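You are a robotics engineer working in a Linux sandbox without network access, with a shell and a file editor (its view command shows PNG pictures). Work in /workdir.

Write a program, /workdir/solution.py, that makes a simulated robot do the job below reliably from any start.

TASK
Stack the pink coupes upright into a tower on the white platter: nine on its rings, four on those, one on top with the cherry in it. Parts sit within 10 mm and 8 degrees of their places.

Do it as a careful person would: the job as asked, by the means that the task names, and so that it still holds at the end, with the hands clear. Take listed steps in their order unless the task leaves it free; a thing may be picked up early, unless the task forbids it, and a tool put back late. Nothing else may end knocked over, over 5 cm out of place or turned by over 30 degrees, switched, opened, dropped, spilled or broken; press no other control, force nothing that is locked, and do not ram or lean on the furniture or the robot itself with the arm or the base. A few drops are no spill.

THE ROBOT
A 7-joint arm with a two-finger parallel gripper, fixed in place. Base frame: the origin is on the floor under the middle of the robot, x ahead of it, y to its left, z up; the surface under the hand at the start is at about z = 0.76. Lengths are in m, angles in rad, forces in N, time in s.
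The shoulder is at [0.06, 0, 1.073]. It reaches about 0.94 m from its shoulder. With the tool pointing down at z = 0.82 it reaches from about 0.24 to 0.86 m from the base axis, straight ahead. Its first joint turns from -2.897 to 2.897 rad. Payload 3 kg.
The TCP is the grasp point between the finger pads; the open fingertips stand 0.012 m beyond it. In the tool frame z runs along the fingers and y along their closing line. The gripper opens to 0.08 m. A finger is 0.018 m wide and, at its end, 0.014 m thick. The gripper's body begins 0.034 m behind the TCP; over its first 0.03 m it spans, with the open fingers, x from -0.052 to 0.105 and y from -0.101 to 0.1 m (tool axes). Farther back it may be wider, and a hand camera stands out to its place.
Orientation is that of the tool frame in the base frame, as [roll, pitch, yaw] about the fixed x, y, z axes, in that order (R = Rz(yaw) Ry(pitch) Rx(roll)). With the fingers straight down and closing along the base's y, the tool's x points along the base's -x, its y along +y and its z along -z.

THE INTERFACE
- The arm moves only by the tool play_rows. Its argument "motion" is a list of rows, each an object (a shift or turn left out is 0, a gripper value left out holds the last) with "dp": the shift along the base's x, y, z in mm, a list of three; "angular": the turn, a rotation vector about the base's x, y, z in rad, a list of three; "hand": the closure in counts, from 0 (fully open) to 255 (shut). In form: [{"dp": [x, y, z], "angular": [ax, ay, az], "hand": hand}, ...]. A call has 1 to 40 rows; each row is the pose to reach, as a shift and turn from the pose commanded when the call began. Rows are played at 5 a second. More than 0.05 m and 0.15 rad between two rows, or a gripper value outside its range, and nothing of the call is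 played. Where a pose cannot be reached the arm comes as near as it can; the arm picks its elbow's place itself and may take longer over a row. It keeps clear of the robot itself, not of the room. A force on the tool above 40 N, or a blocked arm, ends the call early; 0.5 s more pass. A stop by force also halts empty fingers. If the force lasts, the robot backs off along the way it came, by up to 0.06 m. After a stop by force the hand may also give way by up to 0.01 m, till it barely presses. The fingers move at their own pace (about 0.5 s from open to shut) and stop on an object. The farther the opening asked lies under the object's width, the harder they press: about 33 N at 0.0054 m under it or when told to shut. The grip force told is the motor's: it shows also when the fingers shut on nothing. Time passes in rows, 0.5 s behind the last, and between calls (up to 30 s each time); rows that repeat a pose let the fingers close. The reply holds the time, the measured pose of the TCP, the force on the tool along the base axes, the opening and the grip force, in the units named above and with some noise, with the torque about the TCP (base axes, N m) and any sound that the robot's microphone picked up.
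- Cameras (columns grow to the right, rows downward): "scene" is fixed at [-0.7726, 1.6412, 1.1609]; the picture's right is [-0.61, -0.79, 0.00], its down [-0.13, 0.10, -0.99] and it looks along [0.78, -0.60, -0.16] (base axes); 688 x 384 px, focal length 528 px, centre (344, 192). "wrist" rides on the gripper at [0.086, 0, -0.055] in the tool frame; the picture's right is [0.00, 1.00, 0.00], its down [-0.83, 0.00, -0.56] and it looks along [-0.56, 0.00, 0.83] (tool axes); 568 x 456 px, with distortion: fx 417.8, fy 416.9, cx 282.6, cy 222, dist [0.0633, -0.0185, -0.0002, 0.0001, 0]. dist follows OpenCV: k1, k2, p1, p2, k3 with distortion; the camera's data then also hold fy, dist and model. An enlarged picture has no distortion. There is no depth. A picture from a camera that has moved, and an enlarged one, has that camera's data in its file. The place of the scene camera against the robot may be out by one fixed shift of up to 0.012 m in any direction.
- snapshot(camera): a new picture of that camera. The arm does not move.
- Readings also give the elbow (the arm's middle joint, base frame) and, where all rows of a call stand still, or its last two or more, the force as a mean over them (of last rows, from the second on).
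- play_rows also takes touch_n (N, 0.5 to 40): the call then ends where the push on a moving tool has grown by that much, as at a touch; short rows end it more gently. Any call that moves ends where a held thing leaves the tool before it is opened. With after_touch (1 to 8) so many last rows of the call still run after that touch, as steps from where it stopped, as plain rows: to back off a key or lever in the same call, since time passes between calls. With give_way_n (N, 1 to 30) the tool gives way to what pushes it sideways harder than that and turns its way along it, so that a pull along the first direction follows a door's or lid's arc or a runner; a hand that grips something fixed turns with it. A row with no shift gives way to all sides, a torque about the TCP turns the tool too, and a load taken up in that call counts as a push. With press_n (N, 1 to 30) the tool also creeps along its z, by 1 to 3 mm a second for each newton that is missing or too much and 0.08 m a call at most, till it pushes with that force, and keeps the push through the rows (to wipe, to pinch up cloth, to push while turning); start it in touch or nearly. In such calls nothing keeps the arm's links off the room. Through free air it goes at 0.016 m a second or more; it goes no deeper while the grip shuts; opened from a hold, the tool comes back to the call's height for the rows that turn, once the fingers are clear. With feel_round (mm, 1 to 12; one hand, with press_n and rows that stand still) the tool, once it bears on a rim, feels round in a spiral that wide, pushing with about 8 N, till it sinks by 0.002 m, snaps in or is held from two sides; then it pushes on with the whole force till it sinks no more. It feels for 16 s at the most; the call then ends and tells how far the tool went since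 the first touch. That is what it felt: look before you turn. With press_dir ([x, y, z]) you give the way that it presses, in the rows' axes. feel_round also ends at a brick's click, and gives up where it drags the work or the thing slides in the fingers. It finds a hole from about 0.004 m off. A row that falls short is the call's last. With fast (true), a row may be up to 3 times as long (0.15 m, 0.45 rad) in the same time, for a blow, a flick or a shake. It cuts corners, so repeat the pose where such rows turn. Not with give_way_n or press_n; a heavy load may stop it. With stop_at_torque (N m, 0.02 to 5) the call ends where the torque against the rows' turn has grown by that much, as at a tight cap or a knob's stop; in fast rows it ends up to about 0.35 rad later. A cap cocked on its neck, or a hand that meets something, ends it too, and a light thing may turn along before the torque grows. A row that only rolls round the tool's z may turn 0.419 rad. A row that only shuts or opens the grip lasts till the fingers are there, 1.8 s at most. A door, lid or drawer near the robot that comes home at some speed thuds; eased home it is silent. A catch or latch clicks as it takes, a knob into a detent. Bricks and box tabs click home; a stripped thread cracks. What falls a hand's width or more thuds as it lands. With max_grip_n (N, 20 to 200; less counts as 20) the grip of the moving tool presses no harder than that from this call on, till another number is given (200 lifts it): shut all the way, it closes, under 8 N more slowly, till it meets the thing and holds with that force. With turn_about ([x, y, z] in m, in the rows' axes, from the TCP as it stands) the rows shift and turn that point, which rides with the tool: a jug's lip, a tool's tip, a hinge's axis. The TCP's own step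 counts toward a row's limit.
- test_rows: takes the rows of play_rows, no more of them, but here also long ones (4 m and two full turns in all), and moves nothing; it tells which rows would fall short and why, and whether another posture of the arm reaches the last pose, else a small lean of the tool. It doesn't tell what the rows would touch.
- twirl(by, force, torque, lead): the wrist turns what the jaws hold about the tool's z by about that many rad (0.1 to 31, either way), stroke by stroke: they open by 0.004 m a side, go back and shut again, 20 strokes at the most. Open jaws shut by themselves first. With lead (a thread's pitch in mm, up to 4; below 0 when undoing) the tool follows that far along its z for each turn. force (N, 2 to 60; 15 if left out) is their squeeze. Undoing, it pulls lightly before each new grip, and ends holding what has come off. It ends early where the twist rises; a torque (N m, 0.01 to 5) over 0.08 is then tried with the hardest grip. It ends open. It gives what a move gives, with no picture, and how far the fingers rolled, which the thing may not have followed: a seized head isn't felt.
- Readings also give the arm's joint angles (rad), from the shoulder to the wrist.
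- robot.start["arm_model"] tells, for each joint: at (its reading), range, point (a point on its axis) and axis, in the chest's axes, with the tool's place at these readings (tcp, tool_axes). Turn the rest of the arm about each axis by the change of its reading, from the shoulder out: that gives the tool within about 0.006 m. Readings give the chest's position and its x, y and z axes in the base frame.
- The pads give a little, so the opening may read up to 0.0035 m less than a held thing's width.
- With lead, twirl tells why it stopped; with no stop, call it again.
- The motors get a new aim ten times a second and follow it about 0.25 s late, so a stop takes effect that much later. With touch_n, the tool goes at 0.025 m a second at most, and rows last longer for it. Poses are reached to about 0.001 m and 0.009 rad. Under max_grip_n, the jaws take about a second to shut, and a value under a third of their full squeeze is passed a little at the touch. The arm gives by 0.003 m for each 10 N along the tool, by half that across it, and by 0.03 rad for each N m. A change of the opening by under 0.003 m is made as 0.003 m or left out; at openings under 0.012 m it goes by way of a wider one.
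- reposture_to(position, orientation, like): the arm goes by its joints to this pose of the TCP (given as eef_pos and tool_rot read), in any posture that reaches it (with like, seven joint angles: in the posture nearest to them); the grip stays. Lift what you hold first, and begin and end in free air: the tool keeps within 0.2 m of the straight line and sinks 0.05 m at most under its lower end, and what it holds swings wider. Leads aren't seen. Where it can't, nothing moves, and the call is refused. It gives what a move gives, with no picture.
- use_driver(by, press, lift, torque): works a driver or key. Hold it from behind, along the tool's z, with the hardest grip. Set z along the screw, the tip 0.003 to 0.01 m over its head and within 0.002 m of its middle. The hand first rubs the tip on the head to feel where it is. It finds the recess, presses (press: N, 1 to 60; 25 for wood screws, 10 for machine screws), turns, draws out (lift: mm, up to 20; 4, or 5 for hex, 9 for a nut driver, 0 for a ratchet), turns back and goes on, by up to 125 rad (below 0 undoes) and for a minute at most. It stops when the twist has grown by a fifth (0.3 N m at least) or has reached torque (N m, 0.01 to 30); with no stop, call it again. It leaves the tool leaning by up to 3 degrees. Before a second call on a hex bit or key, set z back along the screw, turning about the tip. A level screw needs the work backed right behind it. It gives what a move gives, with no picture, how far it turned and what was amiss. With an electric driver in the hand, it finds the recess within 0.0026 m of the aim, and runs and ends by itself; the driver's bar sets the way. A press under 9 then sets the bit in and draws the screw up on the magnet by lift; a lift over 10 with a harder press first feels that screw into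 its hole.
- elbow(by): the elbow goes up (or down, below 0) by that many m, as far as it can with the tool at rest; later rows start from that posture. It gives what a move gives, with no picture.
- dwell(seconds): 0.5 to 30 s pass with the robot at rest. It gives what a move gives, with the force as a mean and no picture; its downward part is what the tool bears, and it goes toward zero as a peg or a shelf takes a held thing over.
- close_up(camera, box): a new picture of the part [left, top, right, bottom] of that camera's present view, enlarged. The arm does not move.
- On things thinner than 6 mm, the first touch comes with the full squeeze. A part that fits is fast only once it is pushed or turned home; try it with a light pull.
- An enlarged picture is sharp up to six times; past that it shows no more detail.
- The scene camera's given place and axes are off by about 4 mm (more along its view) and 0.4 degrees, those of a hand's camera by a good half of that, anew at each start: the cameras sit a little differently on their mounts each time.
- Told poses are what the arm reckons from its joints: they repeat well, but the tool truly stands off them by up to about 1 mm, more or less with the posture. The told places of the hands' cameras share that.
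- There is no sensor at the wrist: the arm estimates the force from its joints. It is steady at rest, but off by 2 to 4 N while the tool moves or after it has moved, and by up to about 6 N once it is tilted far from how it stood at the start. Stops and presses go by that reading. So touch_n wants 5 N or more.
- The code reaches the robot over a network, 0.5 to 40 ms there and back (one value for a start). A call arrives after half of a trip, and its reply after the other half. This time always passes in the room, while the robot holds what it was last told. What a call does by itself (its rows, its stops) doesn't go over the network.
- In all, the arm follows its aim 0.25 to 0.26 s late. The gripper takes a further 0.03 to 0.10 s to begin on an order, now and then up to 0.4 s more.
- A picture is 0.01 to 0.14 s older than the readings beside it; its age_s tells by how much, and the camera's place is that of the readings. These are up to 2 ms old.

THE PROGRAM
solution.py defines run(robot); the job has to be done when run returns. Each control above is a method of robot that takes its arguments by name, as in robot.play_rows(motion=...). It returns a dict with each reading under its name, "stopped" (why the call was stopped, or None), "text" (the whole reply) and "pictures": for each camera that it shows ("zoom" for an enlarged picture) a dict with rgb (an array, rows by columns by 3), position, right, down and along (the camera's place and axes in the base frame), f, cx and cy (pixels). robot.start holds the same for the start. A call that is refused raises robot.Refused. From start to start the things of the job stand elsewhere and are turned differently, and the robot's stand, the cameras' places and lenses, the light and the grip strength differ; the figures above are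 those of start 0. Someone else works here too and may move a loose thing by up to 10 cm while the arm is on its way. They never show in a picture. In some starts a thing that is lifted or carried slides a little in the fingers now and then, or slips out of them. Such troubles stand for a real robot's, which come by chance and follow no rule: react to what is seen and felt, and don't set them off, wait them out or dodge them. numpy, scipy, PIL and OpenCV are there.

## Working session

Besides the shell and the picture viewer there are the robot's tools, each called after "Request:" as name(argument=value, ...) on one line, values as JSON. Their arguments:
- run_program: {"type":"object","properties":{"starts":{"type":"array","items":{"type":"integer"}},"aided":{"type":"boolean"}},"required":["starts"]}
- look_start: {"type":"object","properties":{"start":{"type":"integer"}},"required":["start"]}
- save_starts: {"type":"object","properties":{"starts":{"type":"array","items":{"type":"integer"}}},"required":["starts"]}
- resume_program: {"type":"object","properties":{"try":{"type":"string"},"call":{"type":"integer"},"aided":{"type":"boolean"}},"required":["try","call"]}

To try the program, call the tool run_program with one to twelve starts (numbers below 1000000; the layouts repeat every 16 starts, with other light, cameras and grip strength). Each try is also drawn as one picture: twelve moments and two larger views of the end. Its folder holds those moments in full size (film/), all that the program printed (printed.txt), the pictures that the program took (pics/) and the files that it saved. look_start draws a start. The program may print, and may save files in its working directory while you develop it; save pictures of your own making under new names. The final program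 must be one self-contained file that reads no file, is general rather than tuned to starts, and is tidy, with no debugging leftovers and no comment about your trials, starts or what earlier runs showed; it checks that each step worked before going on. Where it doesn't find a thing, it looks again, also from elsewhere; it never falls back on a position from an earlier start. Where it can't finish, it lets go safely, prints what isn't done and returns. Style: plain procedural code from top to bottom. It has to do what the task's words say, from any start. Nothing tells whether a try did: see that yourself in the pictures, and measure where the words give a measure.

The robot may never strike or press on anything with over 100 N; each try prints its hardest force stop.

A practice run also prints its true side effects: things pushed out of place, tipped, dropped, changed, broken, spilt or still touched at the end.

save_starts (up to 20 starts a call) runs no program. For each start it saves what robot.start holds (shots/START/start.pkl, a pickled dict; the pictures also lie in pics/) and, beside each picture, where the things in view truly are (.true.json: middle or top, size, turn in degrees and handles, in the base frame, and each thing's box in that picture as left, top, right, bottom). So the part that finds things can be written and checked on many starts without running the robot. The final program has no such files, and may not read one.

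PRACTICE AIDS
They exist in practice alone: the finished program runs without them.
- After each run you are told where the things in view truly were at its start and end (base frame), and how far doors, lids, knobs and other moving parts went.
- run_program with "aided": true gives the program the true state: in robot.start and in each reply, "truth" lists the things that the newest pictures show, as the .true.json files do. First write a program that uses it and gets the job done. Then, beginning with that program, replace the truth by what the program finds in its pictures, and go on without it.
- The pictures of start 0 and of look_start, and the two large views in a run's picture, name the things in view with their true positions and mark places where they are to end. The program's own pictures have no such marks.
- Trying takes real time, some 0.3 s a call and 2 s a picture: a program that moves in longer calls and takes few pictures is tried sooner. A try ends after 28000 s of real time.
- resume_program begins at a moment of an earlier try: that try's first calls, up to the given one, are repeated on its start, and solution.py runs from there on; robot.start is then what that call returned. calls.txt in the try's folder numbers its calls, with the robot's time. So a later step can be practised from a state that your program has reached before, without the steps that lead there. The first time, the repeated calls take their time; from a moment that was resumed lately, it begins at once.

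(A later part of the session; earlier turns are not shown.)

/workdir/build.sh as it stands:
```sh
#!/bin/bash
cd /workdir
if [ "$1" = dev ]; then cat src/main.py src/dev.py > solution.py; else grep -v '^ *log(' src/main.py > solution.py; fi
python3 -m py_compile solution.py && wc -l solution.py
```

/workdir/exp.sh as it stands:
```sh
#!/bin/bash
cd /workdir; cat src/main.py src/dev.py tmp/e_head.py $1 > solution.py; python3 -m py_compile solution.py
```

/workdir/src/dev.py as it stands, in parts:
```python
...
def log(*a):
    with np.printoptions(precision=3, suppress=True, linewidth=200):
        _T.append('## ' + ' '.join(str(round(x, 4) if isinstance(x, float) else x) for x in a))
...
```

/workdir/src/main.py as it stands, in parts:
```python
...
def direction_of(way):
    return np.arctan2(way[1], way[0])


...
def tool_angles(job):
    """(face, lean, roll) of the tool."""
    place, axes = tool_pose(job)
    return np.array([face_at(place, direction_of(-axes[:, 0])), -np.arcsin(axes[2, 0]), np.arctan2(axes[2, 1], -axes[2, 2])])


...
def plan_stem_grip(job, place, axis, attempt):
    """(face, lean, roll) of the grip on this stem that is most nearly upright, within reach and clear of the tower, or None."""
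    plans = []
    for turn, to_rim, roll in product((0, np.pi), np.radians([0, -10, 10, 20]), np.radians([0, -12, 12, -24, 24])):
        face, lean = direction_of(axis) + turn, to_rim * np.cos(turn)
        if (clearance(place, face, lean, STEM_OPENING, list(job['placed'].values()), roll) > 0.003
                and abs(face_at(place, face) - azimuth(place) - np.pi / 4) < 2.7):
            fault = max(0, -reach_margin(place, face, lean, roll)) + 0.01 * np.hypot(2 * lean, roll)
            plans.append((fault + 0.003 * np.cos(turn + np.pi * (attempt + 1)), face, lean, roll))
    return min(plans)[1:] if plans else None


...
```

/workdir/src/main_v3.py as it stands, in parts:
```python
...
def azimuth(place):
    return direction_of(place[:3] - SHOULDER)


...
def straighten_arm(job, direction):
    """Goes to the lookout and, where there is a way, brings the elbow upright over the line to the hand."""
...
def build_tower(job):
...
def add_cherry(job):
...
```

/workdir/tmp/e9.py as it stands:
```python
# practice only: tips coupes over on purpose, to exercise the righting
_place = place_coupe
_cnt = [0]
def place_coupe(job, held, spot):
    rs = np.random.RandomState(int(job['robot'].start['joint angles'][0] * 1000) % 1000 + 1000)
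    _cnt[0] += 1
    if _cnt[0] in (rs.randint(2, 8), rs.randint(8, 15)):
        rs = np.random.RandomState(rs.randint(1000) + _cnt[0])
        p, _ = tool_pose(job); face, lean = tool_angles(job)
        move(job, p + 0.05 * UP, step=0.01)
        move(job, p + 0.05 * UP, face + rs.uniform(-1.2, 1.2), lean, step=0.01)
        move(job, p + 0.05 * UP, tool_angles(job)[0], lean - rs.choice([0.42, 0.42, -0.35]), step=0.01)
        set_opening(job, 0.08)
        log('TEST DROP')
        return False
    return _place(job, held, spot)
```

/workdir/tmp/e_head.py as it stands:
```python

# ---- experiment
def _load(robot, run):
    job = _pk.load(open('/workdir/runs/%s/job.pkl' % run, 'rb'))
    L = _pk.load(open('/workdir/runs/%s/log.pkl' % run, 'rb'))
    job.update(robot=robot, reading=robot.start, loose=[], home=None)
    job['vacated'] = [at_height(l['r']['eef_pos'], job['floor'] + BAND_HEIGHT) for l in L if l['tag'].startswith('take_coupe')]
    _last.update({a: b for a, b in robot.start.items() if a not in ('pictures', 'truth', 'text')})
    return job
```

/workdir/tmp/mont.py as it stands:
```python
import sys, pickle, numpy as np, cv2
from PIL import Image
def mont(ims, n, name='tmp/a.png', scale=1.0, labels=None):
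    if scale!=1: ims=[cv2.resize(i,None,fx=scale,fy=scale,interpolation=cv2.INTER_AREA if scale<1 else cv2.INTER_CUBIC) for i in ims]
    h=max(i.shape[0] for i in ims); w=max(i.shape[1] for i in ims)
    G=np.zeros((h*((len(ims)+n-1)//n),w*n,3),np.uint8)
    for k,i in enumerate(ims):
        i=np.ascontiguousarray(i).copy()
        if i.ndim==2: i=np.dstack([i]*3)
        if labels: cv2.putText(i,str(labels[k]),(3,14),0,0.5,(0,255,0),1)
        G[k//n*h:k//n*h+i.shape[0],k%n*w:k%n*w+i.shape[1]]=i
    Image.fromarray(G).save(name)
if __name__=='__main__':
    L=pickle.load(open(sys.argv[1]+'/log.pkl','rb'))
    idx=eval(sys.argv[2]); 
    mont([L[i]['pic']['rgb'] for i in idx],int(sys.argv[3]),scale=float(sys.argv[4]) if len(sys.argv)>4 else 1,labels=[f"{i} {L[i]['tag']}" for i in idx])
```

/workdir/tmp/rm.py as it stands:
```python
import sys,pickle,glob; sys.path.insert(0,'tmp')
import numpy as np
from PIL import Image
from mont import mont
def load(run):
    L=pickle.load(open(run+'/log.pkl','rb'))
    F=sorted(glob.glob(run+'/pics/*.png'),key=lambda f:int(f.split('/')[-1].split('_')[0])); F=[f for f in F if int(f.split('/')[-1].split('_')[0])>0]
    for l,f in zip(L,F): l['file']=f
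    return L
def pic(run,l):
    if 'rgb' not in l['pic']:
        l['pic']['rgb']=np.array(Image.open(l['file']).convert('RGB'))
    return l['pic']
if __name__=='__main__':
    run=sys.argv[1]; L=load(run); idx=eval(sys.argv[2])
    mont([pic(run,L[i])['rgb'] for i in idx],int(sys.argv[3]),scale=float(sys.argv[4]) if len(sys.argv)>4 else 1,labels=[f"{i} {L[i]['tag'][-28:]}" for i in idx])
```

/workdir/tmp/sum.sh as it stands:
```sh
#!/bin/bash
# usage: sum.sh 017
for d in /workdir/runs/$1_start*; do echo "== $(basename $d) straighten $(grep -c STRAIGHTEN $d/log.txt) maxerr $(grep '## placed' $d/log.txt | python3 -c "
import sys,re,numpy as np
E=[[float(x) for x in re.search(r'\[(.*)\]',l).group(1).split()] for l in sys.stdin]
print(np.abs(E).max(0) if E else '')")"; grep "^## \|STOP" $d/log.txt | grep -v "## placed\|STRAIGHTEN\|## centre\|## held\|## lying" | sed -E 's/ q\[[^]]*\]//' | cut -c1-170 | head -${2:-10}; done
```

```bash
cd /workdir && python3 - <<'EOF'
s = open('src/main.py').read()
a = '''    for turn, to_rim, roll in product((0, np.pi), np.radians([0, -10, 10, 20]), np.radians([0, -12, 12, -24, 24])):
        face, lean = direction_of(axis) + turn, to_rim * np.cos(turn)
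'''
b = '''    clear_of_bowl = np.radians([(0, 0), (0, -10), (0, 10), (0, 20), (180, 0), (180, -10), (180, -20)])
    for (turn, lean), roll in product(clear_of_bowl, np.radians([0, -12, 12, -24, 24])):
        face = direction_of(axis) + turn
'''
assert a in s
s = s.replace(a, b)
open('src/main.py', 'w').write(s)
e = open('tmp/e9.py').read().replace('face, lean = tool_angles(job)', 'face, lean, _ = tool_angles(job)')
open('tmp/e9.py', 'w').write(e)
EOF
cat tmp/e8.py; grep -n "## placed 12" -A6 runs/022_start35/log.txt | cut -c1-150; grep -n "^39[0-9] \|^38[0-9] " runs/022_start35/log.txt | cut -c1-120 | head -30; sed -n 390,400p runs/022_start35/calls.txt | cut -c1-120
```

```text
def _run(robot):
    job = _load(robot, '018_start14')
    build_tower(job)
    add_cherry(job)
    straighten_arm(job, azimuth(job['platter']))
404:## placed 12 [ 0.13   0.602 -0.36 ] 1
405-361 travel<go_to<look_out t596.7 p[0.1917, 0.3347, 1.1629] F[1.7, 0.1, -1.0] w0.0744 g0.0 q[0.64, -0.71, 0.43, 2.42, 0.28, 1.39, -0.28]  
406-362 pic 98 look_out<survey
407-363 travel<go_to<look_out t599.2 p[0.0689, 0.3603, 1.1632] F[2.3, -0.8, 0.2] w0.0744 g0.1 q[0.84, -0.76, 0.54, 2.42, 0.36, 1.42, -0.35]  
408-364 pic 99 look_out<survey
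409-365 travel<go_to<look_out t603.0 p[0.3576, 0.2019, 1.1631] F[0.4, 1.1, -1.8] w0.0744 g0.1 q[0.35, -0.65, 0.2, 2.43, 0.12, 1.35, -0.12]  
410-366 pic 100 look_out<survey
424:380 pic 107 look_out<survey
425:381 travel<go_to<look_out t626.1 p[0.0249, 0.2778, 1.1633] F[0.9, 0.8, -0.6] w0.0744 g0.1 q[1.84, -0.92, -0.1, 2.6, 
426:382 pic 108 look_out<survey
427:383 travel<go_to<look_out t628.5 p[0.1886, 0.2486, 1.1625] F[1.3, 1.3, -1.7] w0.0744 g0.1 q[1.51, -0.96, -0.29, 2.59
428:384 pic 109 look_out<survey
429:385 travel<go_to<look_out t630.6 p[0.2748, 0.1798, 1.1637] F[0.6, 0.6, -1.0] w0.0744 g0.1 q[1.28, -1.0, -0.39, 2.58,
430:386 pic 110 look_out<survey
431:387 travel<go_to<look_out t633.2 p[0.3381, 0.0271, 1.1626] F[1.3, 0.0, -1.5] w0.0744 g0.1 q[0.93, -1.11, -0.53, 2.57
432:388 pic 111 look_out<survey
433:389 travel<go_to<look_out t635.4 p[0.3177, -0.1103, 1.1637] F[1.3, 1.1, -2.0] w0.0744 g0.1 q[0.63, -1.22, -0.61, 2.5
434:390 pic 112 look_out<survey
435:391 travel<go_to<measure_lying t644.2 p[0.1618, 0.7519, 1.0126] F[1.2, 0.0, -1.9] w0.0744 g0.0 q[1.42, 0.77, 0.04, 1
436:392 pic 113 measure_lying<<genexpr><right_coupe
437:393 travel<go_to<measure_lying t646.9 p[0.2076, 0.7207, 1.0126] F[0.0, 0.8, -3.2] w0.0744 g0.0 q[1.26, 0.66, 0.16, 1
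438:394 pic 114 measure_lying<<genexpr><right_coupe
439:395 travel<go_to<measure_lying t649.6 p[0.26, 0.7312, 1.0131] F[0.9, -1.1, -2.1] w0.0744 g0.1 q[1.13, 0.78, 0.28, 1.
440:396 pic 115 measure_lying<<genexpr><right_coupe
442:397 set_opening<lay_on_tray<right_coupe t655.1 p[0.26, 0.7311, 1.013] F[0.9, -1.1, -2.1] w0.0296 g0.0 q[1.13, 0.78, 
443:398 travel<go_to<lay_on_tray t657.2 p[0.1904, 0.7955, 0.903] F[-0.3, 0.5, -0.6] w0.0296 g0.0 q[1.37, 1.2, 0.1, 0.59,
445:399 travel<straighten_arm<go_to t658.6 p[0.1916, 0.794, 0.9333] F[1.2, -0.6, -2.0] w0.0296 g0.0 q[1.38, 1.24, 0.1, 0
390 635.4 s snapshot
391 644.2 s play_rows
392 644.2 s snapshot
393 646.9 s play_rows
394 646.9 s snapshot
395 649.6 s play_rows
396 649.7 s snapshot
397 655.1 s play_rows
398 657.2 s play_rows
399 658.6 s play_rows
400 659.5 s play_rows
```

```bash
cd /workdir && cat > tmp/e8.py <<'EOF'
def _run(robot):
    job = _load(robot, '022_start35')
    job['tried'] = []
    build_tower(job)
    add_cherry(job)
    straighten_arm(job, azimuth(job['platter']))
EOF
./exp.sh tmp/e8.py
```

```text
(no output)
```

Request:
resume_program(try="022_start35", call=360, aided=true)

```text
start 35: the program ran to its end; ended at 819 s after 121 calls; force stops 0; side effects: none; picture: runs/023_start35/film.png
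truly, at the start (base frame, m): white platter middle [0.51, 0.561, 0.767], turned -41.0 degrees; pink coupe glass middle [0.07, 0.768, 0.807], turned -45.0 degrees; pink coupe glass middle [0.132, 0.706, 0.807], turned -45.0 degrees; pink coupe glass middle [0.195, 0.644, 0.807], turned -45.0 degrees; pink coupe glass middle [0.257, 0.582, 0.807], turned -45.0 degrees; pink coupe glass middle [0.147, 0.833, 0.807], turned -65.0 degrees; pink coupe glass middle [0.262, 0.712, 0.807], turned -45.0 degrees; pink coupe glass middle [0.325, 0.65, 0.807], turned -45.0 degrees; pink coupe glass middle [0.599, 0.236, 0.807], turned -44.0 degrees; pink coupe glass middle [0.662, 0.175, 0.807], turned -44.0 degrees; pink coupe glass middle [0.726, 0.114, 0.807], turned -44.0 degrees; pink coupe glass middle [0.581, 0.358, 0.807], turned -6.0 degrees; pink coupe glass middle [0.665, 0.305, 0.807], turned -44.0 degrees; pink coupe glass middle [0.729, 0.245, 0.807], turned -44.0 degrees; pink coupe glass middle [0.792, 0.184, 0.807], turned -44.0 degrees; cocktail cherry middle [0.535, 0.297, 0.776], turned -44.0 degrees
truly, at the end (base frame, m): white platter middle [0.51, 0.561, 0.767], turned -41.0 degrees; pink coupe glass middle [0.462, 0.559, 0.892], turned -40.0 degrees; pink coupe glass middle [0.467, 0.514, 0.807], turned -35.0 degrees; pink coupe glass middle [0.603, 0.567, 0.807], turned -35.0 degrees; pink coupe glass middle [0.513, 0.515, 0.892], turned 18.0 degrees; pink coupe glass middle [0.51, 0.561, 0.976], turned 169.0 degrees; pink coupe glass middle [0.507, 0.61, 0.892], turned -25.0 degrees; pink coupe glass middle [0.56, 0.518, 0.807], turned -34.0 degrees; pink coupe glass middle [0.504, 0.655, 0.807], turned 41.0 degrees; pink coupe glass middle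 [0.554, 0.611, 0.807], turned 39.0 degrees; pink coupe glass middle [0.511, 0.561, 0.807], turned 41.0 degrees; pink coupe glass middle [0.461, 0.605, 0.807], turned 53.0 degrees; pink coupe glass middle [0.418, 0.556, 0.807], turned 38.0 degrees; pink coupe glass middle [0.516, 0.469, 0.807], turned 40.0 degrees; pink coupe glass middle [0.557, 0.565, 0.892], turned 36.0 degrees
```

```bash
cd /workdir && tmp/sum.sh 023 20; tail -22 runs/023_start35/log.txt | sed -E 's/ q\[[^]]*\]//' | cut -c1-170
```

```text
== 023_start35 straighten 0 maxerr [0.097 0.117 0.123]
## stem 0.0067 31.3 [141.402   0.    -12.   ]
## cherry face 0.0 0.02
## in coupe 0.5054923 0.6870116
103 take_cherry<add_cherry t791.2 p[0.5343, 0.2982, 0.8] F[1.4, -0.9, -1.7] w0.0203 g0.1  
104 pic 29 centre_over_cherry<take_cherry<add_cherry
## centre 0.3519 -0.5762
105 centre_over_cherry<take_cherry<add_cherry t792.4 p[0.5344, 0.297, 0.8001] F[1.2, -0.8, -1.6] w0.0203 g0.1  
106 pic 30 centre_over_cherry<take_cherry<add_cherry
## centre -0.4412 0.4617
107 take_cherry<add_cherry t796.1 p[0.5345, 0.2969, 0.7832] F[2.2, 0.4, 0.4] w0.0205 g0.8  
108 take_cherry<add_cherry t798.3 p[0.5342, 0.2973, 0.7994] F[1.0, 0.4, -3.3] w0.0205 g1.0  
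109 pic 31 holding_cherry<take_cherry<add_cherry
110 travel<add_cherry t802.0 p[0.5334, 0.2981, 0.9944] F[0.5, -0.3, -3.2] w0.0205 g0.8  
111 travel<add_cherry t805.1 p[0.5105, 0.561, 1.0579] F[1.1, -1.2, -1.9] w0.0205 g0.9  
112 travel<add_cherry t806.2 p[0.5094, 0.5623, 1.0521] F[0.2, 0.2, -0.1] w0.0205 g1.2  
113 add_cherry t808.5 p[0.5095, 0.562, 1.0323] F[1.5, 2.4, 0.3] w0.0205 g0.3  
114 set_opening<back_off<add_cherry t809.5 p[0.5095, 0.5619, 1.0323] F[1.5, 2.4, 0.3] w0.0254 g0.0  
115 back_off<add_cherry t811.2 p[0.5094, 0.5622, 1.0619] F[1.8, 0.3, -3.0] w0.0254 g0.0  
116 travel<go_to<look_from t812.3 p[0.5094, 0.5622, 1.0683] F[1.3, 0.7, -3.5] w0.0254 g0.0  
117 travel<go_to<look_from t813.6 p[0.5095, 0.5622, 1.1052] F[0.4, 0.2, -2.3] w0.0254 g0.0  
118 pic 32 look_from<cherry_in_coupe<add_cherry
## in coupe 0.5054923 0.6870116
119 travel<straighten_arm t814.8 p[0.5098, 0.5618, 1.1184] F[0.2, -0.4, -2.4] w0.0254 g0.1  
120 travel<straighten_arm t818.5 p[0.2972, 0.2974, 1.1626] F[1.3, -1.0, -0.9] w0.0254 g0.1  
121 straighten_arm t819.2 p[0.2973, 0.2975, 1.1626] F[1.5, -1.1, -0.9] w0.0254 g0.0  
```

View /workdir/runs/023_start35/film.png

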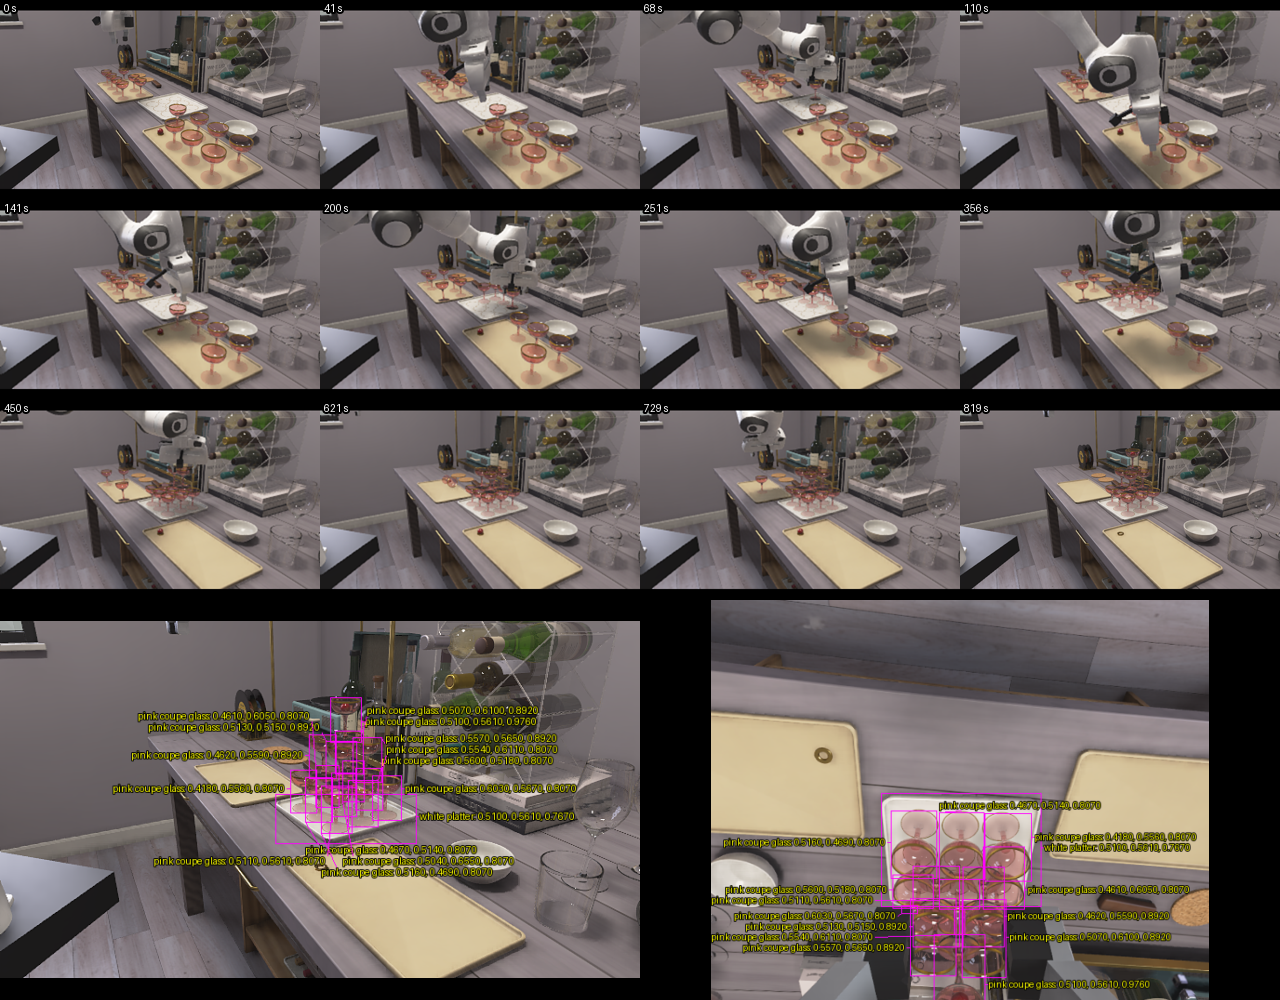

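```bash
cd /workdir && python3 - <<'EOF'
import pickle
L = pickle.load(open('runs/023_start35/log.pkl','rb'))
print([t for t in L[-1]['truth'] if 'cherry' in str(t)])
EOF
python3 tmp/rm.py runs/023_start35 "[31,32]" 2 0.8
```

```text
[{'name': 'cocktail cherry', 'centre': [0.51, 0.562, 1.0], 'size': [0.021, 0.021, 0.021], 'yaw': -25.0, 'tilt': 2, 'foot_top_z': [0.989, 1.011]}]
```

View /workdir/tmp/a.png

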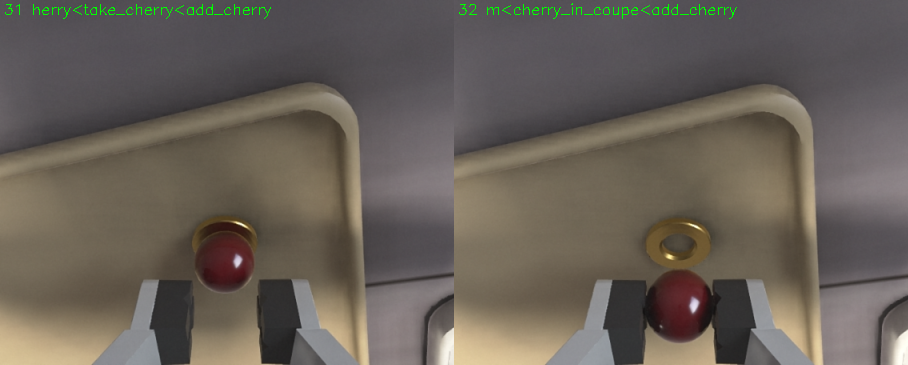

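```bash
cd /workdir; ./build.sh dev
```

```text
1102 solution.py
```

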